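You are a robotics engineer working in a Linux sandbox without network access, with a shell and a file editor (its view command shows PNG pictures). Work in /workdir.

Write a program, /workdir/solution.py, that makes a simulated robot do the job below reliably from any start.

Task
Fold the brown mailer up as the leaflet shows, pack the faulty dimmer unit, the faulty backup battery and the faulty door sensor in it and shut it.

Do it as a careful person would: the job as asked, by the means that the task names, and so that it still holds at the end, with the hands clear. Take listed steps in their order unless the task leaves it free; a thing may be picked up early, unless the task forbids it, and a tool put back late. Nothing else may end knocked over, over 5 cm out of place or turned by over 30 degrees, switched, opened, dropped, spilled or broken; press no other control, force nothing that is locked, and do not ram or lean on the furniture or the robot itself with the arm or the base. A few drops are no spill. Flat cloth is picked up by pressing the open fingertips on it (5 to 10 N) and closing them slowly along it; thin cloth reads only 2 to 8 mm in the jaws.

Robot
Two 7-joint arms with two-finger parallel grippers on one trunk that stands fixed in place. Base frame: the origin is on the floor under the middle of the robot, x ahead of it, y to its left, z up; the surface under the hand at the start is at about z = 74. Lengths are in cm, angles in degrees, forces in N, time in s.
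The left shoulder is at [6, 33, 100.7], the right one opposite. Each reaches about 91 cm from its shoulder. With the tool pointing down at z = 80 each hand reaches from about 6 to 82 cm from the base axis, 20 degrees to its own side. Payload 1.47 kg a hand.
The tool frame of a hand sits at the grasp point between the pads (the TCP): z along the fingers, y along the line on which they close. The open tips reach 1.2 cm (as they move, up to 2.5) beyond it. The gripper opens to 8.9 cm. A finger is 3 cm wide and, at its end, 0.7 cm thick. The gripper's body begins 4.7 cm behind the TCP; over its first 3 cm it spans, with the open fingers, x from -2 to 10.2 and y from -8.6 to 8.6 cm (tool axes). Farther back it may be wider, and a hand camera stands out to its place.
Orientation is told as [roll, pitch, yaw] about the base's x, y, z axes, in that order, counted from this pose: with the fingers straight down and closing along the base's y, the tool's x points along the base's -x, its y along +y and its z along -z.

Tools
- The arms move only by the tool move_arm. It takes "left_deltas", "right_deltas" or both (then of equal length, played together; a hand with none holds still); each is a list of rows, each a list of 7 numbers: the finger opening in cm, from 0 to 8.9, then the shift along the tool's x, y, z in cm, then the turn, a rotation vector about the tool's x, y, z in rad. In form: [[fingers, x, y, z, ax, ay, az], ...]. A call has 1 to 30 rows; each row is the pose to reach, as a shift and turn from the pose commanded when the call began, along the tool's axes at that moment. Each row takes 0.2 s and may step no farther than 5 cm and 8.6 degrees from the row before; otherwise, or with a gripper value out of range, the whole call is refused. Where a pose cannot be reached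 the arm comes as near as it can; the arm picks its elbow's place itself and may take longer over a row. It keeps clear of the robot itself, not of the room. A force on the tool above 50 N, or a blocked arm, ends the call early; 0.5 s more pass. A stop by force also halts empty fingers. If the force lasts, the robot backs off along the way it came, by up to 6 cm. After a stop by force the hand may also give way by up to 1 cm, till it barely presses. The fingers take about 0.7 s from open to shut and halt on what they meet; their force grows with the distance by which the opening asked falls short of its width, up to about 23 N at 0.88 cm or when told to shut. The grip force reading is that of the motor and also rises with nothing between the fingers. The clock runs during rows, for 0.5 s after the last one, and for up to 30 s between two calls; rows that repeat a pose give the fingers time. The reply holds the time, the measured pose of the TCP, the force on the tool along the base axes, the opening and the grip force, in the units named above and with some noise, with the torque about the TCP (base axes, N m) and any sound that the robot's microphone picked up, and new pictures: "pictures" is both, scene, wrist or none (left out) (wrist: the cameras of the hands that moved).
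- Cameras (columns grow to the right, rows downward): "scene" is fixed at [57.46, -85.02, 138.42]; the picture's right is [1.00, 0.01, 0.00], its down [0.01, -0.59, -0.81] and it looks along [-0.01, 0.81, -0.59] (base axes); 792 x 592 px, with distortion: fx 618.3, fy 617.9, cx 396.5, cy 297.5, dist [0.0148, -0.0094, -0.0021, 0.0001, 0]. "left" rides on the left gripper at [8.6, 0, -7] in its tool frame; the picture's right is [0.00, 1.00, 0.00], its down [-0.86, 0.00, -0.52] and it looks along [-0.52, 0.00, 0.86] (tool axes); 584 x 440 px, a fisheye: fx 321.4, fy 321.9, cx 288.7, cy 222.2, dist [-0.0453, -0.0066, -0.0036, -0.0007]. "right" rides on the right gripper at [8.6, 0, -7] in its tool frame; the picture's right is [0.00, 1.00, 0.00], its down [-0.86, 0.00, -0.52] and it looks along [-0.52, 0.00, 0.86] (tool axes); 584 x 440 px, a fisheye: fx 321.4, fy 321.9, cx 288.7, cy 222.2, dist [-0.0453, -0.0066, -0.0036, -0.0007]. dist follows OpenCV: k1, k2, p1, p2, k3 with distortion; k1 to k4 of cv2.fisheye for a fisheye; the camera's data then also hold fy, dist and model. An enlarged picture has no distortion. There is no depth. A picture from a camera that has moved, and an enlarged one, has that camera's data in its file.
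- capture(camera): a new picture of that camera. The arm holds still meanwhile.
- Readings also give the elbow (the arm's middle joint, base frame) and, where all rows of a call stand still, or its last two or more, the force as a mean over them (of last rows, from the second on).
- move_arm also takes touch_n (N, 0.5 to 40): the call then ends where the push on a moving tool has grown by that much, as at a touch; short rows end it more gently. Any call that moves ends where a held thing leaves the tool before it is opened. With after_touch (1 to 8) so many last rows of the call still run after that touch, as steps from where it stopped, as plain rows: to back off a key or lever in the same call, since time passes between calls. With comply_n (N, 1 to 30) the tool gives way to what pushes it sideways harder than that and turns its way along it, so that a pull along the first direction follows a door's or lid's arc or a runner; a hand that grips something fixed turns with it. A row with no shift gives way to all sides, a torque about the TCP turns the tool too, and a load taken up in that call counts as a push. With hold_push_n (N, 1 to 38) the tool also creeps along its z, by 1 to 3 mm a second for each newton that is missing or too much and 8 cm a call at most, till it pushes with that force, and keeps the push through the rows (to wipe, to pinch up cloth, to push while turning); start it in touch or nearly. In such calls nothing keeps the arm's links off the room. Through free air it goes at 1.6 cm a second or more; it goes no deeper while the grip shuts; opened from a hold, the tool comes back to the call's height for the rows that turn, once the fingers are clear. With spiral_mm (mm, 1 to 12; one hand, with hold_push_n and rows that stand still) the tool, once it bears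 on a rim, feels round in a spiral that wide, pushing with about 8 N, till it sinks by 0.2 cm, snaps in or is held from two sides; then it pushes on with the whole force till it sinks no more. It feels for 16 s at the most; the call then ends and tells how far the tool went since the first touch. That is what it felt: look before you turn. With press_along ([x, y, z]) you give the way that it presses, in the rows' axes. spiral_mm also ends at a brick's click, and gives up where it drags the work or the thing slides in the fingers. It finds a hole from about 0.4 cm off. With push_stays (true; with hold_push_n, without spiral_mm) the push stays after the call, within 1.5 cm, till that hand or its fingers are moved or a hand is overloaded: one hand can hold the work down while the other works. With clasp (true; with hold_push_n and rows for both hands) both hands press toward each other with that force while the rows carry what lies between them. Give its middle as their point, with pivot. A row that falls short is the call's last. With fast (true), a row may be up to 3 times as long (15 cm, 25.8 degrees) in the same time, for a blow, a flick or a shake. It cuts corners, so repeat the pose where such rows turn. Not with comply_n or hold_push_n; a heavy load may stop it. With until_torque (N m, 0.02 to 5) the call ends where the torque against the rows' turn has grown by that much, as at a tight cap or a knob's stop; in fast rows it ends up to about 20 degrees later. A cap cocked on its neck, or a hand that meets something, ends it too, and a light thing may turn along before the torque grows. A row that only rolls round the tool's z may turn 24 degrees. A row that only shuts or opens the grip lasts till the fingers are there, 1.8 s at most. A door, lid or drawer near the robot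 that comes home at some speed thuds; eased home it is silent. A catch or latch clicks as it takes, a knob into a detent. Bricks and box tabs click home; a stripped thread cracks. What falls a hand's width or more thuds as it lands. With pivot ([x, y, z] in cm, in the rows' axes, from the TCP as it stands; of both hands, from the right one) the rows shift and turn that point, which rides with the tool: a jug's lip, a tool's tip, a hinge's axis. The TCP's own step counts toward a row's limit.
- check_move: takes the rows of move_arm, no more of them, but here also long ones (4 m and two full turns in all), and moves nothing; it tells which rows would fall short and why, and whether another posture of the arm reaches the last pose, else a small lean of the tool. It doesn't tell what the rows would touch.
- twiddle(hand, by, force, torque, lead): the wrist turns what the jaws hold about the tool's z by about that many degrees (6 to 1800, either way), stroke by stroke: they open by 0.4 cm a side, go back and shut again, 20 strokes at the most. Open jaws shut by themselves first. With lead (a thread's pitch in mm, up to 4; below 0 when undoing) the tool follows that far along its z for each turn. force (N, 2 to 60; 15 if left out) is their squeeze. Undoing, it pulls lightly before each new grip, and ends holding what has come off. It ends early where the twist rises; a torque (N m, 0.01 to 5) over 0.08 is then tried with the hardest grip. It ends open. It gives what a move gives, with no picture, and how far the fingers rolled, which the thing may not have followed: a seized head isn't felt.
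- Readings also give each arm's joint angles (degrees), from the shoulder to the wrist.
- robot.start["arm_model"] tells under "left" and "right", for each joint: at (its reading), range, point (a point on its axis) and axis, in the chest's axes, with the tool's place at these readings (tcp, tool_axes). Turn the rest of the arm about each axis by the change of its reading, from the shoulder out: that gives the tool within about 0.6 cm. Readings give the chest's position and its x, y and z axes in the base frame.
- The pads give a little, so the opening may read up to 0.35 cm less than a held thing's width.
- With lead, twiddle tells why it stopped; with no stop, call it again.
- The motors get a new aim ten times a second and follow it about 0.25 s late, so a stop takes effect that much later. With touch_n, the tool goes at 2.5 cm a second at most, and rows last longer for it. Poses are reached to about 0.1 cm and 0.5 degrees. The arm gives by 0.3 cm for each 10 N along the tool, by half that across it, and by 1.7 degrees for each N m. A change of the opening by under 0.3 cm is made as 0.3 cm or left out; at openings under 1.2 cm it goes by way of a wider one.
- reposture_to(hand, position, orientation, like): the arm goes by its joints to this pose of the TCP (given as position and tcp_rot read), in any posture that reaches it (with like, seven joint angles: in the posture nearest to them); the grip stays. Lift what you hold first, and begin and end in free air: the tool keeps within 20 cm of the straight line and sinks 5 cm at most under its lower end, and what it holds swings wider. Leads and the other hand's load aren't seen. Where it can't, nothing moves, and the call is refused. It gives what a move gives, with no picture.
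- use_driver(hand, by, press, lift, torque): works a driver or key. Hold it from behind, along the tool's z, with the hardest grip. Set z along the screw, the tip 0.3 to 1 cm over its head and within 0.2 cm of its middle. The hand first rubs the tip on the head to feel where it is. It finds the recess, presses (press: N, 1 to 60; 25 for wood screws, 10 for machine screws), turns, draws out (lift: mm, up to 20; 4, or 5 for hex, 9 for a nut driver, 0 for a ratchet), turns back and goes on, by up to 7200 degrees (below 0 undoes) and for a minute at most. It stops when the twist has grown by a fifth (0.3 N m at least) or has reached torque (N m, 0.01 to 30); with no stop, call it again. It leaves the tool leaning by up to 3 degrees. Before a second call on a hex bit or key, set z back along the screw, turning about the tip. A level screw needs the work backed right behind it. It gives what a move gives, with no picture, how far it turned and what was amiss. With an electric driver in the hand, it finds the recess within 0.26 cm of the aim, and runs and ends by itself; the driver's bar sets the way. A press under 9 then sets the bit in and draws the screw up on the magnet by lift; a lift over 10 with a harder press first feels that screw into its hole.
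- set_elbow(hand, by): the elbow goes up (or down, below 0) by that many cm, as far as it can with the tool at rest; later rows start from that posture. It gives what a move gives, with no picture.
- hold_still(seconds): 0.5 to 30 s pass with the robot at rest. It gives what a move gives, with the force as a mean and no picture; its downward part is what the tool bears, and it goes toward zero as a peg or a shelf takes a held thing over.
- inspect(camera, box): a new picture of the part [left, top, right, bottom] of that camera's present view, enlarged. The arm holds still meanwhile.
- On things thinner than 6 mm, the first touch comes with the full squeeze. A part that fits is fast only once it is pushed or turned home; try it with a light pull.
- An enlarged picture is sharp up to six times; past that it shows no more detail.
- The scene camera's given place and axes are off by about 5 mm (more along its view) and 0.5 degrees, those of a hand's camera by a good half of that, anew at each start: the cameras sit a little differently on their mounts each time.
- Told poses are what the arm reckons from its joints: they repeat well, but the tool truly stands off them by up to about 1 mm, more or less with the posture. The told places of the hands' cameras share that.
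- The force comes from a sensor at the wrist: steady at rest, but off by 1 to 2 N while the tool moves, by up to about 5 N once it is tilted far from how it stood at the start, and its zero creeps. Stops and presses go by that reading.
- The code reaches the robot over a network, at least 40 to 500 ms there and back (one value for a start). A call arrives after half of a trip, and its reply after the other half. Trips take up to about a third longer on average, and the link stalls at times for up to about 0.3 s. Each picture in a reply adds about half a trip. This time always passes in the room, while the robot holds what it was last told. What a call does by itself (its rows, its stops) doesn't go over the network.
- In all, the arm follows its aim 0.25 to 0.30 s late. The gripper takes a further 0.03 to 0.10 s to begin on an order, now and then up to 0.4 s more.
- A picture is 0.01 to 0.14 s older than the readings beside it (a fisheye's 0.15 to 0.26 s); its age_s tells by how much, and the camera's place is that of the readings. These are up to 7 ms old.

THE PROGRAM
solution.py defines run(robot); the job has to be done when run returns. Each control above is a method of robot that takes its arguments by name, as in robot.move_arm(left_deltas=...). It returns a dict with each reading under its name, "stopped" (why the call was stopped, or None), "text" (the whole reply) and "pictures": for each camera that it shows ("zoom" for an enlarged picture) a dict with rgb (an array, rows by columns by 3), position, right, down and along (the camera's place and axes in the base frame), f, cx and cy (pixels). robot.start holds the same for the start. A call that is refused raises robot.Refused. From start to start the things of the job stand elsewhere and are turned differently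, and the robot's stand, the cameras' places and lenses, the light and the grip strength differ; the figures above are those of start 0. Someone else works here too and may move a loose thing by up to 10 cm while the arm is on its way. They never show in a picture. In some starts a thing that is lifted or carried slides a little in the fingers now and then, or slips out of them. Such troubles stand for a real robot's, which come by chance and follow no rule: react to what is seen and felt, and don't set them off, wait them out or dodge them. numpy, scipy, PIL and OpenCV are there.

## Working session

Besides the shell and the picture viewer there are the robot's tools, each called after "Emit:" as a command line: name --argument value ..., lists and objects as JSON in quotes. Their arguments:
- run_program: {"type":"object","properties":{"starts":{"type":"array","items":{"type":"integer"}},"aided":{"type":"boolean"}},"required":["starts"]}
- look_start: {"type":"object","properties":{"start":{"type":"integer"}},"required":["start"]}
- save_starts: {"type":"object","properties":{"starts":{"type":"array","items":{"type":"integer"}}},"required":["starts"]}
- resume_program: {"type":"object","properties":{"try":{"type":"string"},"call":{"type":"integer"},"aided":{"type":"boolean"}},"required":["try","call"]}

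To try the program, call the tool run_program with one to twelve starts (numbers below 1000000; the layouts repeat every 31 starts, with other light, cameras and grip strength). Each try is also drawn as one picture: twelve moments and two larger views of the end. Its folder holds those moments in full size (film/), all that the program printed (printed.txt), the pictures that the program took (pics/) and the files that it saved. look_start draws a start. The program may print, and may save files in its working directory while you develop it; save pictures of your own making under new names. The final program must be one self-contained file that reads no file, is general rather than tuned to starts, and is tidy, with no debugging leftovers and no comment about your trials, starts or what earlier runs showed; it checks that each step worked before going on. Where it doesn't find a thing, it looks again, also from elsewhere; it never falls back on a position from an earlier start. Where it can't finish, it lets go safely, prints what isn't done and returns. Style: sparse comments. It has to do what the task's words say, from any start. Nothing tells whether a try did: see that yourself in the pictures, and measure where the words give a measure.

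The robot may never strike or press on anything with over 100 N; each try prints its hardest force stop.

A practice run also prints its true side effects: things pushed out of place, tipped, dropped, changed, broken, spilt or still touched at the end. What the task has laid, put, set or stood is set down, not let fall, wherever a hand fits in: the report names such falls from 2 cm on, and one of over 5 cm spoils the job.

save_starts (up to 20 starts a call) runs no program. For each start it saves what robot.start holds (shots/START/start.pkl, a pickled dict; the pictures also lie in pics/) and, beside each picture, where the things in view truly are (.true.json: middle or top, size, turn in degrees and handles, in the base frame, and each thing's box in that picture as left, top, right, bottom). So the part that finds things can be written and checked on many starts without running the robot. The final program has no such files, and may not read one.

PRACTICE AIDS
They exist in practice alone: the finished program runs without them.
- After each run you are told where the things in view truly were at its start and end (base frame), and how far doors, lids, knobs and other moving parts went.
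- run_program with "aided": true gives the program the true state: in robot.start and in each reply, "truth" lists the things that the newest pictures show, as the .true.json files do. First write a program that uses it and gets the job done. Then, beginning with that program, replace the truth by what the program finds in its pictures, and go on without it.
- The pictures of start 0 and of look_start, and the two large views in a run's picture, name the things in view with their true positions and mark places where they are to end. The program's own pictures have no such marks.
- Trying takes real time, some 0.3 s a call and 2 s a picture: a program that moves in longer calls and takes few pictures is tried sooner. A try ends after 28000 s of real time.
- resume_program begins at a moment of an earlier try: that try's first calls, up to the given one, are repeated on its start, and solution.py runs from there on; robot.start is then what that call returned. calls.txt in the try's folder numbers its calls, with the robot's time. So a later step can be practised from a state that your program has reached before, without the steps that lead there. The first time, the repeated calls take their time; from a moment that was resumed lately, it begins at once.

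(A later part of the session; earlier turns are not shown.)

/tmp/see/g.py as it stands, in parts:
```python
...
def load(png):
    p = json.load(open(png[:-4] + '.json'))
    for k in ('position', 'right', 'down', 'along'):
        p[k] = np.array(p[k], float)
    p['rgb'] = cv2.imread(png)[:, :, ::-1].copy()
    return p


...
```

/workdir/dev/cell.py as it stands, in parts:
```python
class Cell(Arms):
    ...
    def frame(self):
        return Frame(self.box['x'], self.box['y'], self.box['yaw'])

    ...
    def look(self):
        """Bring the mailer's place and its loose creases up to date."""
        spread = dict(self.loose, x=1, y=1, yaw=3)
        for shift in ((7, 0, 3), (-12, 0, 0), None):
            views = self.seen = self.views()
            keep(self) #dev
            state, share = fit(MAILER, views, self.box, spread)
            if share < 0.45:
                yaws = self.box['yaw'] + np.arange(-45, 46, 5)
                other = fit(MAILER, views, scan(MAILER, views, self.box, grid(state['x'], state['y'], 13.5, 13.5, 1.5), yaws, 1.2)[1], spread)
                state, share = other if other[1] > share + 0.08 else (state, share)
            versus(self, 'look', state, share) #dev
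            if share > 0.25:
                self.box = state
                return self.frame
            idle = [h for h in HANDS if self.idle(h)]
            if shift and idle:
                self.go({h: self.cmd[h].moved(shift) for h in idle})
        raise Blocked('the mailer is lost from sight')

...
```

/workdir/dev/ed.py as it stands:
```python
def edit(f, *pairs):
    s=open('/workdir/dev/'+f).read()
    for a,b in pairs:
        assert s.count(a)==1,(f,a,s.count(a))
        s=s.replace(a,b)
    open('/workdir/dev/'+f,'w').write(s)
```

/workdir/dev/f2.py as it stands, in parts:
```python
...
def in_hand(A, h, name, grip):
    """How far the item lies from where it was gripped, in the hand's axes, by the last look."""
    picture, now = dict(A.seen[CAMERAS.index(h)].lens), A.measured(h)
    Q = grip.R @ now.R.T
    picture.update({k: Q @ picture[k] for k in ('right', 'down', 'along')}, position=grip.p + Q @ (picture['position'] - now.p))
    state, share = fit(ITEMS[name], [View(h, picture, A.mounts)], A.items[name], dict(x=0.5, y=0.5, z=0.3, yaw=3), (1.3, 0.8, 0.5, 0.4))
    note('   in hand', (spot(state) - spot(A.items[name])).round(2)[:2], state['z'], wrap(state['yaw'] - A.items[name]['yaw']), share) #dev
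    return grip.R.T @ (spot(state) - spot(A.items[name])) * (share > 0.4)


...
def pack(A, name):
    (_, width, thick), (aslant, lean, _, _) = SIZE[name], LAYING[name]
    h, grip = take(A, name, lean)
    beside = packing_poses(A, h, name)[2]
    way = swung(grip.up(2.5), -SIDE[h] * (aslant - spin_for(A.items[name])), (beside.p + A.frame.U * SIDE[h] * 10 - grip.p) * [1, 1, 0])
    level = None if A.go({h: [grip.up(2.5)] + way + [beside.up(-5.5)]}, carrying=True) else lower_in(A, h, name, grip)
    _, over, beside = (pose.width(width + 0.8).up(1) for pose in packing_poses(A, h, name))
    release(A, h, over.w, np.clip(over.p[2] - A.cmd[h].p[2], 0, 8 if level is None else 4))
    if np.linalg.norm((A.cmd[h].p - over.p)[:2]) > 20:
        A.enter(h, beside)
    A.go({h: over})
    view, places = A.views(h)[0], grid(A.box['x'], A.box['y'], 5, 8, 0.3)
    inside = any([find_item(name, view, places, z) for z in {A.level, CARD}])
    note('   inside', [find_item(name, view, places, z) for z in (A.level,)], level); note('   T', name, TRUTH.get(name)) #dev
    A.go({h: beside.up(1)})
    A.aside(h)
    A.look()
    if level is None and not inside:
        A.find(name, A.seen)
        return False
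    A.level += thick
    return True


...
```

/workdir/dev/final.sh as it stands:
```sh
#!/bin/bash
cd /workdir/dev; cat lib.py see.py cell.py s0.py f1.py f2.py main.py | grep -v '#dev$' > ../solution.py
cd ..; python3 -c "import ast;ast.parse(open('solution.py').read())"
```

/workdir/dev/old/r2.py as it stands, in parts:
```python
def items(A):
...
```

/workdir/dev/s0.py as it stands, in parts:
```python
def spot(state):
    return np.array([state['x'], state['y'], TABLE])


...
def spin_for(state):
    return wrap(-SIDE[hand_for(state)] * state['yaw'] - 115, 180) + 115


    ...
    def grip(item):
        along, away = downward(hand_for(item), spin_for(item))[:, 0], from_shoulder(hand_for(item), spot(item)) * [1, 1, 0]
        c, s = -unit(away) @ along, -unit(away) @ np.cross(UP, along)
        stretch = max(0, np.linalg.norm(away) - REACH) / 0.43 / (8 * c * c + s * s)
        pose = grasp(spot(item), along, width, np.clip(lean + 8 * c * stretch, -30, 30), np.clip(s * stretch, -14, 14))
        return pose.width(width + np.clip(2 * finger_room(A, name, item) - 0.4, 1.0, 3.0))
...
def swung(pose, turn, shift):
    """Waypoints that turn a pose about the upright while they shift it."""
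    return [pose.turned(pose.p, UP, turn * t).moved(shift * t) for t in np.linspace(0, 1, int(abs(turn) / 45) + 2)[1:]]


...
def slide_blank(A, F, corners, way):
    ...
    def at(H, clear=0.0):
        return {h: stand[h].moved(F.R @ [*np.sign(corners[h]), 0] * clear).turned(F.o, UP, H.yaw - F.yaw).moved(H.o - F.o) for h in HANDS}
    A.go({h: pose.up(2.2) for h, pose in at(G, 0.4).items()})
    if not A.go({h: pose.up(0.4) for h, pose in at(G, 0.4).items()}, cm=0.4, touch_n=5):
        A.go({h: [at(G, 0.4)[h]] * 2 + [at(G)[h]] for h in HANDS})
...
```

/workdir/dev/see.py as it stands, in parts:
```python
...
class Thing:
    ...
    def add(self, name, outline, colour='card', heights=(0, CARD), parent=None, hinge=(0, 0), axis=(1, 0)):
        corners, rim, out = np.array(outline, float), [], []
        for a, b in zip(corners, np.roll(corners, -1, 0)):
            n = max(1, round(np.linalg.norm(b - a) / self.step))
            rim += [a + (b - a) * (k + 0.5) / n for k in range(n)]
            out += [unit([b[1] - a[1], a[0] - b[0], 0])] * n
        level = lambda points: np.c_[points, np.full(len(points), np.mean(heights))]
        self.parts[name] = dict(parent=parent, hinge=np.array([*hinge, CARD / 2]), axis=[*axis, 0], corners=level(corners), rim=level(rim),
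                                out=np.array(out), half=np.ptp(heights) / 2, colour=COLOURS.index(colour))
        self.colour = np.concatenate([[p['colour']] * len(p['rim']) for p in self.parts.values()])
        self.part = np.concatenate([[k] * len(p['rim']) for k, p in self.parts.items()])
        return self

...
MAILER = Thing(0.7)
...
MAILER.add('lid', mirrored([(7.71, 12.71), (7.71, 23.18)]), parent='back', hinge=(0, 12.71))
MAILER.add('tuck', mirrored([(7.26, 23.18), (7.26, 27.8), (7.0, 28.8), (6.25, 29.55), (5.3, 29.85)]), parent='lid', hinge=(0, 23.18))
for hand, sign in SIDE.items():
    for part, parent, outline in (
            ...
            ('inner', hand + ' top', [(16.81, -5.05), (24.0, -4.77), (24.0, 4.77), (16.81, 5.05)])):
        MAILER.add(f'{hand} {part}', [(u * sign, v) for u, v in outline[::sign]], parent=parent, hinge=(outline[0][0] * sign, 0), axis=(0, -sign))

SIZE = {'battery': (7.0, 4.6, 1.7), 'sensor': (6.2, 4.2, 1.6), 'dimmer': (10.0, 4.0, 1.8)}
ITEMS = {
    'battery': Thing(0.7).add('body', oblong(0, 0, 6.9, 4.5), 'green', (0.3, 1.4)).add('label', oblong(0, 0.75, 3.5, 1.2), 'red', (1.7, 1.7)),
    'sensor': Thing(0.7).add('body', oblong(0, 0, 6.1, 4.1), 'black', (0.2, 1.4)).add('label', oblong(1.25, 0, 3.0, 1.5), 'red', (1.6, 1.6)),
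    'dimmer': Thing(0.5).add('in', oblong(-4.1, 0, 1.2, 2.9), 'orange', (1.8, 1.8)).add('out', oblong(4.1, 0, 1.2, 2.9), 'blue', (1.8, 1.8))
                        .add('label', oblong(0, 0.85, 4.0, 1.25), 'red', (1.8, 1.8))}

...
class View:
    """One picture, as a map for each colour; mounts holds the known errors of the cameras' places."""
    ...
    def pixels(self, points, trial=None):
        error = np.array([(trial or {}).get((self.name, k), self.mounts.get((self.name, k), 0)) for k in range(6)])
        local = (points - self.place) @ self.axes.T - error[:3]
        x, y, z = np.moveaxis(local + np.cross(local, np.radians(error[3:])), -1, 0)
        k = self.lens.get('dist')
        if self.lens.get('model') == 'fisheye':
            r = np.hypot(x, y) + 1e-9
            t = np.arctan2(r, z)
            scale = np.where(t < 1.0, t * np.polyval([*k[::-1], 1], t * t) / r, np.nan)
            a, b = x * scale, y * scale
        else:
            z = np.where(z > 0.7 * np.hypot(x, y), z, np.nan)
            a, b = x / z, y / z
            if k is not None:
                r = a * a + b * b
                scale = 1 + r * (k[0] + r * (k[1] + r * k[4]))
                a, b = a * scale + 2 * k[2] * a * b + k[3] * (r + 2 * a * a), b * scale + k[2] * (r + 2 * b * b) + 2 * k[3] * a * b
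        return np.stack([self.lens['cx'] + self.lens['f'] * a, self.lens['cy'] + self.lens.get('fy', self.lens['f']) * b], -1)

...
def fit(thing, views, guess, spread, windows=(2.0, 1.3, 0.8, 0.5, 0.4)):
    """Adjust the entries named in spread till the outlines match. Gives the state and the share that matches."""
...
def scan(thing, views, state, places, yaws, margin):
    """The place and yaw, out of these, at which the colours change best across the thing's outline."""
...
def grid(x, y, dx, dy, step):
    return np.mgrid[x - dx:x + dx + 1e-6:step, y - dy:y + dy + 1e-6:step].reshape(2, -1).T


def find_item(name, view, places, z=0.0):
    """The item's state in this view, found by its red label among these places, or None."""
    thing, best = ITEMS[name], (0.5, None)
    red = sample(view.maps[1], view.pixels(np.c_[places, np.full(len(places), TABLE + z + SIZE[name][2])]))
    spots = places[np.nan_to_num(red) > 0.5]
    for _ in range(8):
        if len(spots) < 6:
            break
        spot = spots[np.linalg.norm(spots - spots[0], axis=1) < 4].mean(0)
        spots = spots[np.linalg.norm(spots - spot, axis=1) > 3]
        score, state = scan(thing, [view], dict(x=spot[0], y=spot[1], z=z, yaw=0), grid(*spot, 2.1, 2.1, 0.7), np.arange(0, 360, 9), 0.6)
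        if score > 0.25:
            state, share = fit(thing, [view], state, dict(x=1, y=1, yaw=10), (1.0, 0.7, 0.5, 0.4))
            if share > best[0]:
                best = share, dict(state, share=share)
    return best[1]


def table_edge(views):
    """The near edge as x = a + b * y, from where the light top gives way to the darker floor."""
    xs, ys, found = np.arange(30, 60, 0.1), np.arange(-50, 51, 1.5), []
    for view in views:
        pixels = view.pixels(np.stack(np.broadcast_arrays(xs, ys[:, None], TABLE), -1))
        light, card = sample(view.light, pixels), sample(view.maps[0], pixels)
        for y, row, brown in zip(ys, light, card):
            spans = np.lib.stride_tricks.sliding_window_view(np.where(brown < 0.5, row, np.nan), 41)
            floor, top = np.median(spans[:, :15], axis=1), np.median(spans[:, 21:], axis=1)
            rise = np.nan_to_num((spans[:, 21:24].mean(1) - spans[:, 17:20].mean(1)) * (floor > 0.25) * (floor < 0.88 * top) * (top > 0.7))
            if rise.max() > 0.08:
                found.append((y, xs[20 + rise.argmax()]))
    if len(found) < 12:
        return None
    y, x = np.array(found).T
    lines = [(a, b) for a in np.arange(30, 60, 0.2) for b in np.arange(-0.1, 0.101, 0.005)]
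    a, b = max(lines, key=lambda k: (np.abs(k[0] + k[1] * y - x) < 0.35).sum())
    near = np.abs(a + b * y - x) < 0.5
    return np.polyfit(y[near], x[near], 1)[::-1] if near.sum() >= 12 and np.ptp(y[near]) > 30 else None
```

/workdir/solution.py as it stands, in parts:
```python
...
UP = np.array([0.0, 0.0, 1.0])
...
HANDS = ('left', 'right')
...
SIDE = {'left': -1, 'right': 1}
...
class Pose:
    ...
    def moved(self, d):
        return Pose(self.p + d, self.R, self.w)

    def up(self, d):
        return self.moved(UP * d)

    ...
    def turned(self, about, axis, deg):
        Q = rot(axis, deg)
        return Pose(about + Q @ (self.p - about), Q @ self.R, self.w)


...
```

```bash
cd /workdir; PYTHONPATH=dev python3 - <<'E'
from ed import edit
edit('see.py',
 ("        self.part = np.concatenate([[k] * len(p['rim']) for k, p in self.parts.items()])\n",""),
 ("""axis=[*axis, 0], corners=level(corners), rim=level(rim),
                                out=np.array(out),""","""axis=[*axis, 0], corners=level(corners),
                                rim=level(rim), out=np.array(out),"""),
 ("(5.3, 29.85)]), parent='lid'","(5.3, 29.85)]),\n           parent='lid'"),
 ("outline[::sign]], parent=parent, hinge","outline[::sign]],\n                   parent=parent, hinge"),
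 ("'green', (0.3, 1.4)).add(","'green', (0.3, 1.4))\n                         .add("),
 ("'black', (0.2, 1.4)).add(","'black', (0.2, 1.4))\n                        .add("),
 ("'orange', (1.8, 1.8)).add(","'orange', (1.8, 1.8))\n                        .add("),
 ("""                a, b = a * scale + 2 * k[2] * a * b + k[3] * (r + 2 * a * a), b * scale + k[2] * (r + 2 * b * b) + 2 * k[3] * a * b
""","""                a, b = (a * scale + 2 * k[2] * a * b + k[3] * (r + 2 * a * a),
                        b * scale + 2 * k[3] * a * b + k[2] * (r + 2 * b * b))
"""),
 ("""        spot = spots[np.linalg.norm(spots - spots[0], axis=1) < 4].mean(0)
        spots = spots[np.linalg.norm(spots - spot, axis=1) > 3]
        score, state = scan(thing, [view], dict(x=spot[0], y=spot[1], z=z, yaw=0), grid(*spot, 2.1, 2.1, 0.7), np.arange(0, 360, 9), 0.6)
""","""        x, y = spots[np.linalg.norm(spots - spots[0], axis=1) < 4].mean(0)
        spots = spots[np.linalg.norm(spots - [x, y], axis=1) > 3]
        score, state = scan(thing, [view], dict(x=x, y=y, z=z, yaw=0), grid(x, y, 2.1, 2.1, 0.7), np.arange(0, 360, 9), 0.6)
"""),
 ("""            rise = np.nan_to_num((spans[:, 21:24].mean(1) - spans[:, 17:20].mean(1)) * (floor > 0.25) * (floor < 0.88 * top) * (top > 0.7))
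""","""            plausible = (floor > 0.25) & (floor < 0.88 * top) & (top > 0.7)
            rise = np.nan_to_num((spans[:, 21:24].mean(1) - spans[:, 17:20].mean(1)) * plausible)
"""))
edit('cell.py',
 ("""                yaws = self.box['yaw'] + np.arange(-45, 46, 5)
                other = fit(MAILER, views, scan(MAILER, views, self.box, grid(state['x'], state['y'], 13.5, 13.5, 1.5), yaws, 1.2)[1], spread)
""","""                places, yaws = grid(state['x'], state['y'], 13.5, 13.5, 1.5), self.box['yaw'] + np.arange(-45, 46, 5)
                other = fit(MAILER, views, scan(MAILER, views, self.box, places, yaws, 1.2)[1], spread)
"""))
edit('s0.py',
 ("""        return {h: stand[h].moved(F.R @ [*np.sign(corners[h]), 0] * clear).turned(F.o, UP, H.yaw - F.yaw).moved(H.o - F.o) for h in HANDS}
""","""        return {h: stand[h].moved(F.R @ [*np.sign(corners[h]), 0] * clear).turned(F.o, UP, H.yaw - F.yaw).moved(H.o - F.o)
                for h in HANDS}
"""))
edit('f2.py',
 ("""    state, share = fit(ITEMS[name], [View(h, picture, A.mounts)], A.items[name], dict(x=0.5, y=0.5, z=0.3, yaw=3), (1.3, 0.8, 0.5, 0.4))
""","""    spread = dict(x=0.5, y=0.5, z=0.3, yaw=3)
    state, share = fit(ITEMS[name], [View(h, picture, A.mounts)], A.items[name], spread, (1.3, 0.8, 0.5, 0.4))
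"""),
 ("""    way = swung(grip.up(2.5), -SIDE[h] * (aslant - spin_for(A.items[name])), (beside.p + A.frame.U * SIDE[h] * 10 - grip.p) * [1, 1, 0])
""","""    shift = (beside.p + A.frame.U * SIDE[h] * 10 - grip.p) * [1, 1, 0]
    way = swung(grip.up(2.5), -SIDE[h] * (aslant - spin_for(A.items[name])), shift)
"""))
E
dev/final.sh; awk 'length>130{print FNR": "$0}' solution.py; for n in 2 26 29; do python3 dev/mock.py $n; done; python3 dev/mock.py 28 0.01; python3 dev/mock.py 30 0.03
python3 - <<'E'
import pickle, numpy as np, json, glob, time
S={}; exec(open('/workdir/solution.py').read(),S)
st=pickle.load(open('/workdir/shots/26/start.pkl','rb'))
v=[S['View'](c,st['pictures'][c],{}) for c in S['CAMERAS']]
print(S['table_edge'](v))
for n in S['ITEMS']:
    print(n,[S['find_item'](n,w,S['grid'](65,0,25,62,0.3)) for w in v])
E
python3 -c "
for L in (2,26,27,28,29,30,16,7,18,4,13,6,8): print(L,[n for n in range(400,470) if n%31==L])"
```

```text
calls 390 pictures 108 time 588
raise_back:31-63.5 insist:34-65.7 raise_front:30-51.7 let_go:34-51.6 hold_side:34-43.3 shut:35-65.3
calls 390 pictures 108 time 587
raise_back:31-63.5 insist:34-65.7 raise_front:30-51.7 let_go:34-51.6 hold_side:34-43.3 shut:35-65.3
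calls 390 pictures 108 time 589
raise_back:31-63.5 insist:34-65.7 raise_front:30-51.7 let_go:34-51.6 hold_side:34-43.3 shut:35-65.3
Stopped: the lid does not stay shut. Not done: shut right
calls 424 pictures 117 time 640
raise_back:31-63.5 insist:34-65.7 raise_front:30-51.7 let_go:34-59.0 hold_side:34-43.3 shut:35-65.3
calls 476 pictures 138 time 683
raise_back:31-63.5 let_go:32-63.5 insist:34-65.7 raise_front:30-51.7 hold_front:33-49.0 hold_side:34-43.3 shut:35-65.3
[ 4.00608721e+01 -2.39008086e-03]
battery [{'x': np.float64(53.342991638982376), 'y': np.float64(24.41802466986248), 'z': 0.0, 'yaw': np.float64(110.78318893877089), 'share': np.float64(0.9782608695652174)}, {'x': np.float64(54.22554407340145), 'y': np.float64(24.560755882293336), 'z': 0.0, 'yaw': np.float64(111.22500188338721), 'share': np.float64(1.0)}, {'x': np.float64(54.177322068022875), 'y': np.float64(24.061596294865026), 'z': 0.0, 'yaw': np.float64(112.57225598440496), 'share': np.float64(0.7608695652173914)}]
sensor [{'x': np.float64(50.989215045168216), 'y': np.float64(-28.47728774076885), 'z': 0.0, 'yaw': np.float64(76.09795663198769), 'share': np.float64(0.8809523809523809)}, {'x': np.float64(52.10994580014604), 'y': np.float64(-28.758811323986194), 'z': 0.0, 'yaw': np.float64(75.48129968435919), 'share': np.float64(0.9714285714285714)}, {'x': np.float64(51.97498084711466), 'y': np.float64(-28.350532447687016), 'z': 0.0, 'yaw': np.float64(75.04525388688215), 'share': np.float64(1.0)}]
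dimmer [{'x': np.float64(52.47636947872809), 'y': np.float64(36.252814919850735), 'z': 0.0, 'yaw': np.float64(196.26114714824848), 'share': np.float64(0.9807692307692307)}, {'x': np.float64(53.27612326494473), 'y': np.float64(36.453783966525265), 'z': 0.0, 'yaw': np.float64(196.42783656783104), 'share': np.float64(1.0)}, None]
2 [405, 436, 467]
26 [429, 460]
27 [430, 461]
28 [400, 431, 462]
29 [401, 432, 463]
30 [402, 433, 464]
16 [419, 450]
7 [410, 441]
18 [421, 452]
4 [407, 438, 469]
13 [416, 447]
6 [409, 440]
8 [411, 442]
```

Emit:
run_program --starts '[405,429,430,400,401,402,419,410,421,416,409,411]' --aided false

```text
start 405: the program ran to its end; ended at 809 s after 463 calls; force stops 0; side effects: none; picture: runs/053_start405/film.png
truly, at the start (base frame, cm): brown mailer middle [52.8, 7.9, 74.1], turned -107.0 degrees; faulty dimmer unit middle [81.6, 16.7, 74.9], turned -6.0 degrees; brown mailer inside top [53.1, 7.8, 74.3], turned -107.0 degrees; faulty backup battery middle [78.9, 36.0, 74.8], turned -28.0 degrees; faulty door sensor middle [69.6, -28.0, 74.8], turned 173.0 degrees; brown mailer right wall top middle [47.8, -7.8, 74.1], turned to 0.0 degrees (shut 90.0, open 0.0); brown mailer right inner wall middle [46.6, -11.5, 74.1], turned to 0.0 degrees (shut 90.0, open 0.0); brown mailer right outer wall middle [49.0, -4.0, 74.1], turned to -0.0 degrees (shut 90.0, open 0.0); brown mailer right back ear middle [58.0, -5.1, 74.1], turned to 0.0 degrees (shut 90.0, open 0.0); brown mailer right front ear middle [41.0, 0.2, 74.1], turned to -0.0 degrees (shut 90.0, open 0.0); brown mailer right lid wing middle [66.7, -7.4, 74.1], turned to 0.0 degrees (shut 90.0, open 0.0); brown mailer back wall middle [61.4, 5.2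, 74.1], turned to -0.0 degrees (shut 90.0, open 0.0); brown mailer front wall middle [44.2, 10.6, 74.1], turned to -0.0 degrees (shut 90.0, open 0.0); brown mailer lid middle [69.9, 2.5, 74.1], turned to -0.0 degrees (shut 90.0, open 0.0); brown mailer left front ear middle [47.5, 21.0, 74.1], turned to -0.0 degrees (shut 90.0, open 0.0); brown mailer left outer wall middle [56.5, 19.9, 74.1], turned to -0.0 degrees (shut 90.0, open 0.0)
truly, at the end (base frame, cm): brown mailer right wall top middle [53.0, -22.6, 81.5], turned to 82.4 degrees (shut 90.0, open 0.0); brown mailer left wall top middle [53.0, -5.5, 81.5], turned to 81.7 degrees (shut 90.0, open 0.0); brown mailer right outer wall middle [53.0, -22.9, 77.8], turned to 89.7 degrees (shut 90.0, open 0.0); brown mailer left outer wall middle [53.0, -5.2, 77.8], turned to 89.7 degrees (shut 90.0, open 0.0); brown mailer right inner wall middle [53.0, -22.2, 77.9], turned to 97.0 degrees (shut 90.0, open 0.0); brown mailer left inner wall middle [53.0, -5.9, 78.0], turned to 97.7 degrees (shut 90.0, open 0.0); brown mailer lid middle [53.0, -14.0, 81.2], turned to 91.5 degrees (shut 90.0, open 0.0); brown mailer front wall middle [47.6, -14.0, 77.8], turned to 89.3 degrees (shut 90.0, open 0.0)
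truly, parts that move: brown mailer right wall top turns from 90 (shut) to 0 (open) degrees: 0 at the start, 0 to 98.2 on the way, 82.4 at the end; brown mailer right inner wall turns from 90 (shut) to 0 (open) degrees: 0 at the start, 0 to 107.6 on the way, 97 at the end; brown mailer right outer wall turns from 90 (shut) to 0 (open) degrees: -0 at the start, -1.6 to 90.3 on the way, 89.7 at the end; brown mailer right back ear turns from 90 (shut) to 0 (open) degrees: 0 at the start, -76.3 to 151.8 on the way, 89.5 at the end; brown mailer right front ear turns from 90 (shut) to 0 (open) degrees: -0 at the start, -0 to 154.9 on the way, 89.5 at the end; brown mailer right lid wing turns from 90 (shut) to 0 (open) degrees: 0 at the start, 0 to 163.8 on the way, 92.9 at the end; brown mailer back wall turns from 90 (shut) to 0 (open) degrees: -0 at the start, -1 to 161.9 on the way, 91 at the end; brown mailer front wall turns from 90 (shut) to 0 (open) degrees: -0 at the start, -3.8 to 89.9 on the way, 89.3 at the end

start 429: the program ran to its end; ended at 784 s after 463 calls; force stops 0; side effects: none; picture: runs/053_start429/film.png
truly, at the start (base frame, cm): brown mailer middle [58.4, -7.3, 74.1], turned -78.0 degrees; faulty dimmer unit middle [53.1, 36.2, 74.9], turned -164.0 degrees; brown mailer inside top [58.8, -7.2, 74.3], turned -78.0 degrees; faulty backup battery middle [54.0, 24.5, 74.8], turned 111.0 degrees; faulty door sensor middle [51.9, -28.0, 74.8], turned 75.0 degrees; brown mailer right inner wall middle [62.8, -27.2, 74.1], turned to 0.0 degrees (shut 90.0, open 0.0); brown mailer right wall top middle [62.0, -23.4, 74.1], turned to 0.0 degrees (shut 90.0, open 0.0); brown mailer right front ear middle [52.1, -19.8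, 74.1], turned to -0.0 degrees (shut 90.0, open 0.0); brown mailer right outer wall middle [61.1, -19.5, 74.1], turned to -0.0 degrees (shut 90.0, open 0.0); brown mailer right back ear middle [69.5, -16.0, 74.1], turned to 0.0 degrees (shut 90.0, open 0.0); brown mailer front wall middle [49.6, -9.2, 74.1], turned to 0.0 degrees (shut 90.0, open 0.0); brown mailer left inner wall middle [54.0, 12.7, 74.1], turned to 0.0 degrees (shut 90.0, open 0.0); brown mailer left wall top middle [54.9, 8.8, 74.1], turned to 0.0 degrees (shut 90.0, open 0.0); brown mailer left front ear middle [47.4, 1.5, 74.1], turned to -0.0 degrees (shut 90.0, open 0.0); brown mailer left outer wall middle [55.7, 5.0, 74.1], turned to -0.0 degrees (shut 90.0, open 0.0); brown mailer back wall middle [67.3, -5.3, 74.1], turned to -0.0 degrees (shut 90.0, open 0.0)
truly, at the end (base frame, cm): brown mailer right wall top middle [53.1, -22.7, 81.5], turned to 81.1 degrees (shut 90.0, open 0.0); brown mailer left wall top middle [53.2, -5.6, 81.5], turned to 80.6 degrees (shut 90.0, open 0.0); brown mailer right outer wall middle [53.1, -23.0, 77.8], turned to 89.7 degrees (shut 90.0, open 0.0); brown mailer left outer wall middle [53.2, -5.3, 77.8], turned to 89.7 degrees (shut 90.0, open 0.0); brown mailer right inner wall middle [53.1, -22.3, 78.0], turned to 98.2 degrees (shut 90.0, open 0.0); brown mailer left inner wall middle [53.2, -6.0, 78.0], turned to 98.7 degrees (shut 90.0, open 0.0); brown mailer lid middle [53.2, -14.1, 81.2], turned to 91.5 degrees (shut 90.0, open 0.0); brown mailer front wall middle [47.7, -14.1, 77.8], turned to 89.3 degrees (shut 90.0, open 0.0)
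truly, parts that move: brown mailer right inner wall turns from 90 (shut) to 0 (open) degrees: 0 at the start, 0 to 109.7 on the way, 98.2 at the end; brown mailer right wall top turns from 90 (shut) to 0 (open) degrees: 0 at the start, 0 to 98.2 on the way, 81.1 at the end; brown mailer right front ear turns from 90 (shut) to 0 (open) degrees: -0 at the start, -0 to 155.2 on the way, 89.5 at the end; brown mailer right outer wall turns from 90 (shut) to 0 (open) degrees: -0 at the start, -0.1 to 90.3 on the way, 89.7 at the end; brown mailer right back ear turns from 90 (shut) to 0 (open) degrees: 0 at the start, -75.4 to 155.6 on the way, 89.5 at the end; brown mailer front wall turns from 90 (shut) to 0 (open) degrees: 0 at the start, -3.7 to 89.8 on the way, 89.3 at the end; brown mailer left inner wall turns from 90 (shut) to 0 (open) degrees: 0 at the start, 0 to 110.6 on the way, 98.7 at the end; brown mailer left wall top turns from 90 (shut) to 0 (open) degrees: 0 at the start, -1 to 98.3 on the way, 80.6 at the end

start 430: the program ran to its end; ended at 933 s after 461 calls; force stops 0; side effects: none; picture: runs/053_start430/film.png
truly, at the start (base frame, cm): brown mailer middle [55.6, -14.6, 74.1], turned -75.0 degrees; faulty dimmer unit middle [68.7, 26.0, 74.9], turned -40.0 degrees; brown mailer inside top [56.0, -14.5, 74.3], turned -75.0 degrees; faulty backup battery middle [68.8, 10.2, 74.8], turned 61.0 degrees; faulty door sensor middle [70.1, -42.4, 74.8], turned -93.0 degrees; brown mailer left inner wall middle [50.5, 5.1, 74.1], turned to 0.0 degrees (shut 90.0, open 0.0); brown mailer left wall top middle [51.5, 1.3, 74.1], turned to 0.0 degrees (shut 90.0, open 0.0); brown mailer left outer wall middle [52.5,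 -2.5, 74.1], turned to -0.0 degrees (shut 90.0, open 0.0); brown mailer right front ear middle [49.8, -27.4, 74.1], turned to -0.0 degrees (shut 90.0, open 0.0); brown mailer left back ear middle [61.5, -1.8, 74.1], turned to 0.0 degrees (shut 90.0, open 0.0); brown mailer front wall middle [46.9, -16.9, 74.1], turned to -0.0 degrees (shut 90.0, open 0.0); brown mailer left front ear middle [44.3, -6.3, 74.1], turned to -0.0 degrees (shut 90.0, open 0.0); brown mailer right outer wall middle [58.8, -26.7, 74.1], turned to -0.0 degrees (shut 90.0, open 0.0); brown mailer left lid wing middle [70.3, 0.0, 74.1], turned to 0.0 degrees (shut 90.0, open 0.0); brown mailer right wall top middle [59.8, -30.6, 74.1], turned to 0.0 degrees (shut 90.0, open 0.0); brown mailer right inner wall middle [60.8, -34.4, 74.1], turned to 0.0 degrees (shut 90.0, open 0.0)
truly, at the end (base frame, cm): brown mailer middle [52.8, -13.8, 74.1], turned -90.0 degrees; brown mailer left wall top middle [52.8, -5.3, 81.5], turned to 81.9 degrees (shut 90.0, open 0.0); brown mailer right wall top middle [52.9, -22.3, 81.5], turned to 81.4 degrees (shut 90.0, open 0.0); brown mailer left outer wall middle [52.8, -5.0, 77.8], turned to 89.7 degrees (shut 90.0, open 0.0); brown mailer right outer wall middle [52.9, -22.7, 77.8], turned to 89.7 degrees (shut 90.0, open 0.0); brown mailer left inner wall middle [52.8, -5.7, 78.0], turned to 97.5 degrees (shut 90.0, open 0.0); brown mailer right inner wall middle [52.9, -22.0, 78.0], turned to 98.0 degrees (shut 90.0, open 0.0); brown mailer lid middle [52.9, -13.8, 81.2], turned to 91.5 degrees (shut 90.0, open 0.0); brown mailer front wall middle [47.4, -13.8, 77.8], turned to 89.3 degrees (shut 90.0, open 0.0); brown mailer back wall middle [58.2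, -13.8, 77.8], turned to 91.0 degrees (shut 90.0, open 0.0)
truly, parts that move: brown mailer left inner wall turns from 90 (shut) to 0 (open) degrees: 0 at the start, 0 to 101.5 on the way, 97.5 at the end; brown mailer left wall top turns from 90 (shut) to 0 (open) degrees: 0 at the start, -1.1 to 98.6 on the way, 81.9 at the end; brown mailer left outer wall turns from 90 (shut) to 0 (open) degrees: -0 at the start, -0.2 to 90.3 on the way, 89.7 at the end; brown mailer right front ear turns from 90 (shut) to 0 (open) degrees: -0 at the start, -0 to 163.2 on the way, 89.5 at the end; brown mailer left back ear turns from 90 (shut) to 0 (open) degrees: 0 at the start, -75.7 to 155.3 on the way, 89.5 at the end; brown mailer front wall turns from 90 (shut) to 0 (open) degrees: -0 at the start, -3.7 to 89.8 on the way, 89.3 at the end; brown mailer left front ear turns from 90 (shut) to 0 (open) degrees: -0 at the start, -0 to 157.8 on the way, 89.5 at the end; brown mailer right outer wall turns from 90 (shut) to 0 (open) degrees: -0 at the start, -2 to 90.4 on the way, 89.7 at the end

start 400: the program ran to its end; ended at 867 s after 472 calls; force stops 0; side effects: none; picture: runs/053_start400/film.png
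truly, at the start (base frame, cm): brown mailer middle [52.4, -13.9, 74.1], turned -82.0 degrees; faulty dimmer unit middle [53.2, 17.2, 74.9], turned 66.0 degrees; brown mailer inside top [52.8, -13.8, 74.3], turned -82.0 degrees; faulty backup battery middle [76.4, 11.6, 74.8], turned -107.0 degrees; faulty door sensor middle [65.4, -43.2, 74.8], turned 100.0 degrees; brown mailer left inner wall middle [49.5, 6.3, 74.1], turned to 0.0 degrees (shut 90.0, open 0.0); brown mailer left wall top middle [50.1, 2.4, 74.1], turned to 0.0 degrees (shut 90.0, open 0.0); brown mailer left outer wall middle [50.7, -1.5, 74.1], turned to -0.0 degrees (shut 90.0, open 0.0); brown mailer left front ear middle [42.1, -4.4, 74.1], turned to -0.0 degrees (shut 90.0, open 0.0); brown mailer right front ear middle [45.1, -25.9, 74.1], turned to -0.0 degrees (shut 90.0, open 0.0); brown mailer left back ear middle [59.7, -1.8, 74.1], turned to 0.0 degrees (shut 90.0, open 0.0); brown mailer front wall middle [43.5, -15.2, 74.1], turned to -0.0 degrees (shut 90.0, open 0.0); brown mailer right outer wall middle [54.2, -26.3, 74.1], turned to -0.0 degrees (shut 90.0, open 0.0); brown mailer right wall top middle [54.8, -30.2, 74.1], turned to 0.0 degrees (shut 90.0, open 0.0); brown mailer right inner wall middle [55.3, -34.1, 74.1], turned to 0.0 degrees (shut 90.0, open 0.0); brown mailer left lid wing middle [68.7, -1.1, 74.1], turned to 0.0 degrees (shut 90.0, open 0.0)
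truly, at the end (base frame, cm): brown mailer left wall top middle [52.8, -5.5, 81.5], turned to 81.5 degrees (shut 90.0, open 0.0); brown mailer right wall top middle [52.9, -22.5, 81.5], turned to 82.2 degrees (shut 90.0, open 0.0); brown mailer left outer wall middle [52.8, -5.1, 77.8], turned to 89.7 degrees (shut 90.0, open 0.0); brown mailer right outer wall middle [52.9, -22.8, 77.8], turned to 89.7 degrees (shut 90.0, open 0.0); brown mailer left inner wall middle [52.8, -5.8, 78.0], turned to 97.9 degrees (shut 90.0, open 0.0); brown mailer right inner wall middle [52.9, -22.1, 78.0], turned to 97.2 degrees (shut 90.0, open 0.0); brown mailer lid middle [52.9, -14.0, 81.2], turned to 91.5 degrees (shut 90.0, open 0.0); brown mailer front wall middle [47.4, -14.0, 77.8], turned to 89.3 degrees (shut 90.0, open 0.0); brown mailer back wall middle [58.2, -13.9, 77.8], turned to 91.0 degrees (shut 90.0, open 0.0)
truly, parts that move: brown mailer left inner wall turns from 90 (shut) to 0 (open) degrees: 0 at the start, 0 to 110.6 on the way, 97.9 at the end; brown mailer left wall top turns from 90 (shut) to 0 (open) degrees: 0 at the start, -1 to 98.3 on the way, 81.5 at the end; brown mailer left outer wall turns from 90 (shut) to 0 (open) degrees: -0 at the start, -0.2 to 90.3 on the way, 89.7 at the end; brown mailer left front ear turns from 90 (shut) to 0 (open) degrees: -0 at the start, -0 to 158.9 on the way, 89.5 at the end; brown mailer right front ear turns from 90 (shut) to 0 (open) degrees: -0 at the start, -0 to 167.3 on the way, 89.5 at the end; brown mailer left back ear turns from 90 (shut) to 0 (open) degrees: 0 at the start, -76.1 to 152.7 on the way, 89.5 at the end; brown mailer front wall turns from 90 (shut) to 0 (open) degrees: -0 at the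 start, -3.7 to 90.1 on the way, 89.3 at the end; brown mailer right outer wall turns from 90 (shut) to 0 (open) degrees: -0 at the start, -2.2 to 90.3 on the way, 89.7 at the end

start 401: the program ran to its end; ended at 896 s after 447 calls; force stops 0; side effects: none; picture: runs/053_start401/film.png
truly, at the start (base frame, cm): brown mailer middle [57.3, 5.2, 74.1], turned -113.0 degrees; faulty dimmer unit middle [45.9, 24.7, 74.9], turned -179.0 degrees; brown mailer inside top [57.7, 5.1, 74.3], turned -113.0 degrees; faulty backup battery middle [57.4, 41.1, 74.8], turned 173.0 degrees; faulty door sensor middle [58.1, -38.0, 74.8], turned -112.0 degrees; brown mailer right inner wall middle [49.4, -13.6, 74.1], turned to 0.0 degrees (shut 90.0, open 0.0); brown mailer right wall top middle [50.9, -10.0, 74.1], turned to 0.0 degrees (shut 90.0, open 0.0); brown mailer right outer wall middle [52.5, -6.3, 74.1], turned to -0.0 degrees (shut 90.0, open 0.0); brown mailer right front ear middle [44.9, -1.4, 74.1], turned to -0.0 degrees (shut 90.0, open 0.0); brown mailer right back ear middle [61.3, -8.3, 74.1], turned to 0.0 degrees (shut 90.0, open 0.0); brown mailer left front ear middle [53.3, 18.7, 74.1], turned to -0.0 degrees (shut 90.0, open 0.0); brown mailer front wall middle [49.0, 8.7, 74.1], turned to -0.0 degrees (shut 90.0, open 0.0); brown mailer right lid wing middle [69.8, -11.3, 74.1], turned to 0.0 degrees (shut 90.0, open 0.0); brown mailer back wall middle [65.7, 1.7, 74.1], turned to -0.0 degrees (shut 90.0, open 0.0); brown mailer left outer wall middle [62.1, 16.8, 74.1], turned to -0.0 degrees (shut 90.0, open 0.0); brown mailer left wall top middle [63.7, 20.4, 74.1], turned to 0.0 degrees (shut 90.0, open 0.0)
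truly, at the end (base frame, cm): brown mailer left wall top middle [53.0, -5.4, 81.5], turned to 81.8 degrees (shut 90.0, open 0.0); brown mailer right wall top middle [52.8, -22.5, 81.5], turned to 83.8 degrees (shut 90.0, open 0.0); brown mailer left outer wall middle [53.1, -5.1, 77.8], turned to 89.7 degrees (shut 90.0, open 0.0); brown mailer right outer wall middle [52.8, -22.8, 77.8], turned to 89.7 degrees (shut 90.0, open 0.0); brown mailer left inner wall middle [53.0, -5.8, 78.0], turned to 97.6 degrees (shut 90.0, open 0.0); brown mailer right inner wall middle [52.8, -22.1, 77.9], turned to 95.6 degrees (shut 90.0, open 0.0); brown mailer lid middle [53.0, -14.0, 81.2], turned to 91.5 degrees (shut 90.0, open 0.0); brown mailer front wall middle [47.5, -13.9, 77.8], turned to 89.3 degrees (shut 90.0, open 0.0); brown mailer back wall middle [58.3, -14.0, 77.8], turned to 91.0 degrees (shut 90.0, open 0.0)
truly, parts that move: brown mailer right inner wall turns from 90 (shut) to 0 (open) degrees: 0 at the start, 0 to 99.5 on the way, 95.6 at the end; brown mailer right wall top turns from 90 (shut) to 0 (open) degrees: 0 at the start, 0 to 98.2 on the way, 83.8 at the end; brown mailer right outer wall turns from 90 (shut) to 0 (open) degrees: -0 at the start, -0.9 to 90.3 on the way, 89.7 at the end; brown mailer right front ear turns from 90 (shut) to 0 (open) degrees: -0 at the start, -0 to 154.9 on the way, 89.5 at the end; brown mailer right back ear turns from 90 (shut) to 0 (open) degrees: 0 at the start, -76.3 to 153.8 on the way, 89.5 at the end; brown mailer left front ear turns from 90 (shut) to 0 (open) degrees: -0 at the start, -0 to 160.5 on the way, 89.5 at the end; brown mailer front wall turns from 90 (shut) to 0 (open) degrees: -0 at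 the start, -3.7 to 89.8 on the way, 89.3 at the end; brown mailer right lid wing turns from 90 (shut) to 0 (open) degrees: 0 at the start, 0 to 162.8 on the way, 95.2 at the end

start 402: the program ran to its end; ended at 838 s after 464 calls; force stops 0; side effects: none; picture: runs/053_start402/film.png
truly, at the start (base frame, cm): brown mailer middle [55.9, -6.2, 74.1], turned -82.0 degrees; faulty dimmer unit middle [61.8, 31.0, 74.9], turned -106.0 degrees; brown mailer inside top [56.3, -6.1, 74.3], turned -82.0 degrees; faulty backup battery middle [74.4, 20.5, 74.8], turned 109.0 degrees; faulty door sensor middle [46.2, -27.7, 74.8], turned -176.0 degrees; brown mailer right front ear middle [48.6, -18.2, 74.1], turned to -0.0 degrees (shut 90.0, open 0.0); brown mailer front wall middle [46.9, -7.5, 74.1], turned to -0.0 degrees (shut 90.0, open 0.0); brown mailer left inner wall middle [52.9, 14.0, 74.1], turned to 0.0 degrees (shut 90.0, open 0.0); brown mailer left wall top middle [53.4, 10.2, 74.1], turned to 0.0 degrees (shut 90.0, open 0.0); brown mailer right outer wall middle [57.7, -18.5, 74.1], turned to -0.0 degrees (shut 90.0, open 0.0); brown mailer right wall top middle [58.3, -22.5, 74.1], turned to 0.0 degrees (shut 90.0, open 0.0); brown mailer left outer wall middle [54.0, 6.2, 74.1], turned to -0.0 degrees (shut 90.0, open 0.0); brown mailer left front ear middle [45.4, 3.3, 74.1], turned to -0.0 degrees (shut 90.0, open 0.0); brown mailer right inner wall middle [58.8, -26.3, 74.1], turned to 0.0 degrees (shut 90.0, open 0.0); brown mailer right back ear middle [66.3, -15.6, 74.1], turned to 0.0 degrees (shut 90.0, open 0.0); brown mailer back wall middle [64.8, -4.8, 74.1], turned to -0.0 degrees (shut 90.0, open 0.0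)
truly, at the end (base frame, cm): brown mailer right wall top middle [53.1, -22.5, 81.5], turned to 81.1 degrees (shut 90.0, open 0.0); brown mailer left wall top middle [53.2, -5.5, 81.5], turned to 81.2 degrees (shut 90.0, open 0.0); brown mailer right outer wall middle [53.1, -22.9, 77.8], turned to 89.7 degrees (shut 90.0, open 0.0); brown mailer left outer wall middle [53.2, -5.2, 77.8], turned to 89.7 degrees (shut 90.0, open 0.0); brown mailer right inner wall middle [53.1, -22.2, 78.0], turned to 98.3 degrees (shut 90.0, open 0.0); brown mailer left inner wall middle [53.2, -5.9, 78.0], turned to 98.2 degrees (shut 90.0, open 0.0); brown mailer lid middle [53.2, -14.0, 81.2], turned to 91.5 degrees (shut 90.0, open 0.0); brown mailer front wall middle [47.7, -14.0, 77.8], turned to 89.3 degrees (shut 90.0, open 0.0)
truly, parts that move: brown mailer right front ear turns from 90 (shut) to 0 (open) degrees: -0 at the start, -0 to 164.9 on the way, 89.5 at the end; brown mailer front wall turns from 90 (shut) to 0 (open) degrees: -0 at the start, -3.5 to 89.8 on the way, 89.3 at the end; brown mailer left inner wall turns from 90 (shut) to 0 (open) degrees: 0 at the start, 0 to 110.2 on the way, 98.2 at the end; brown mailer left wall top turns from 90 (shut) to 0 (open) degrees: 0 at the start, -1.1 to 98.2 on the way, 81.2 at the end; brown mailer right outer wall turns from 90 (shut) to 0 (open) degrees: -0 at the start, -2.2 to 90.3 on the way, 89.7 at the end; brown mailer right wall top turns from 90 (shut) to 0 (open) degrees: 0 at the start, 0 to 98.2 on the way, 81.1 at the end; brown mailer left outer wall turns from 90 (shut) to 0 (open) degrees: -0 at the start, -0.2 to 90.3 on the way, 89.7 at the end; brown mailer left front ear turns from 90 (shut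) to 0 (open) degrees: -0 at the start, -0 to 157.7 on the way, 89.5 at the end

start 419: the program ran to its end; ended at 939 s after 462 calls; force stops 0; side effects: none; picture: runs/053_start419/film.png
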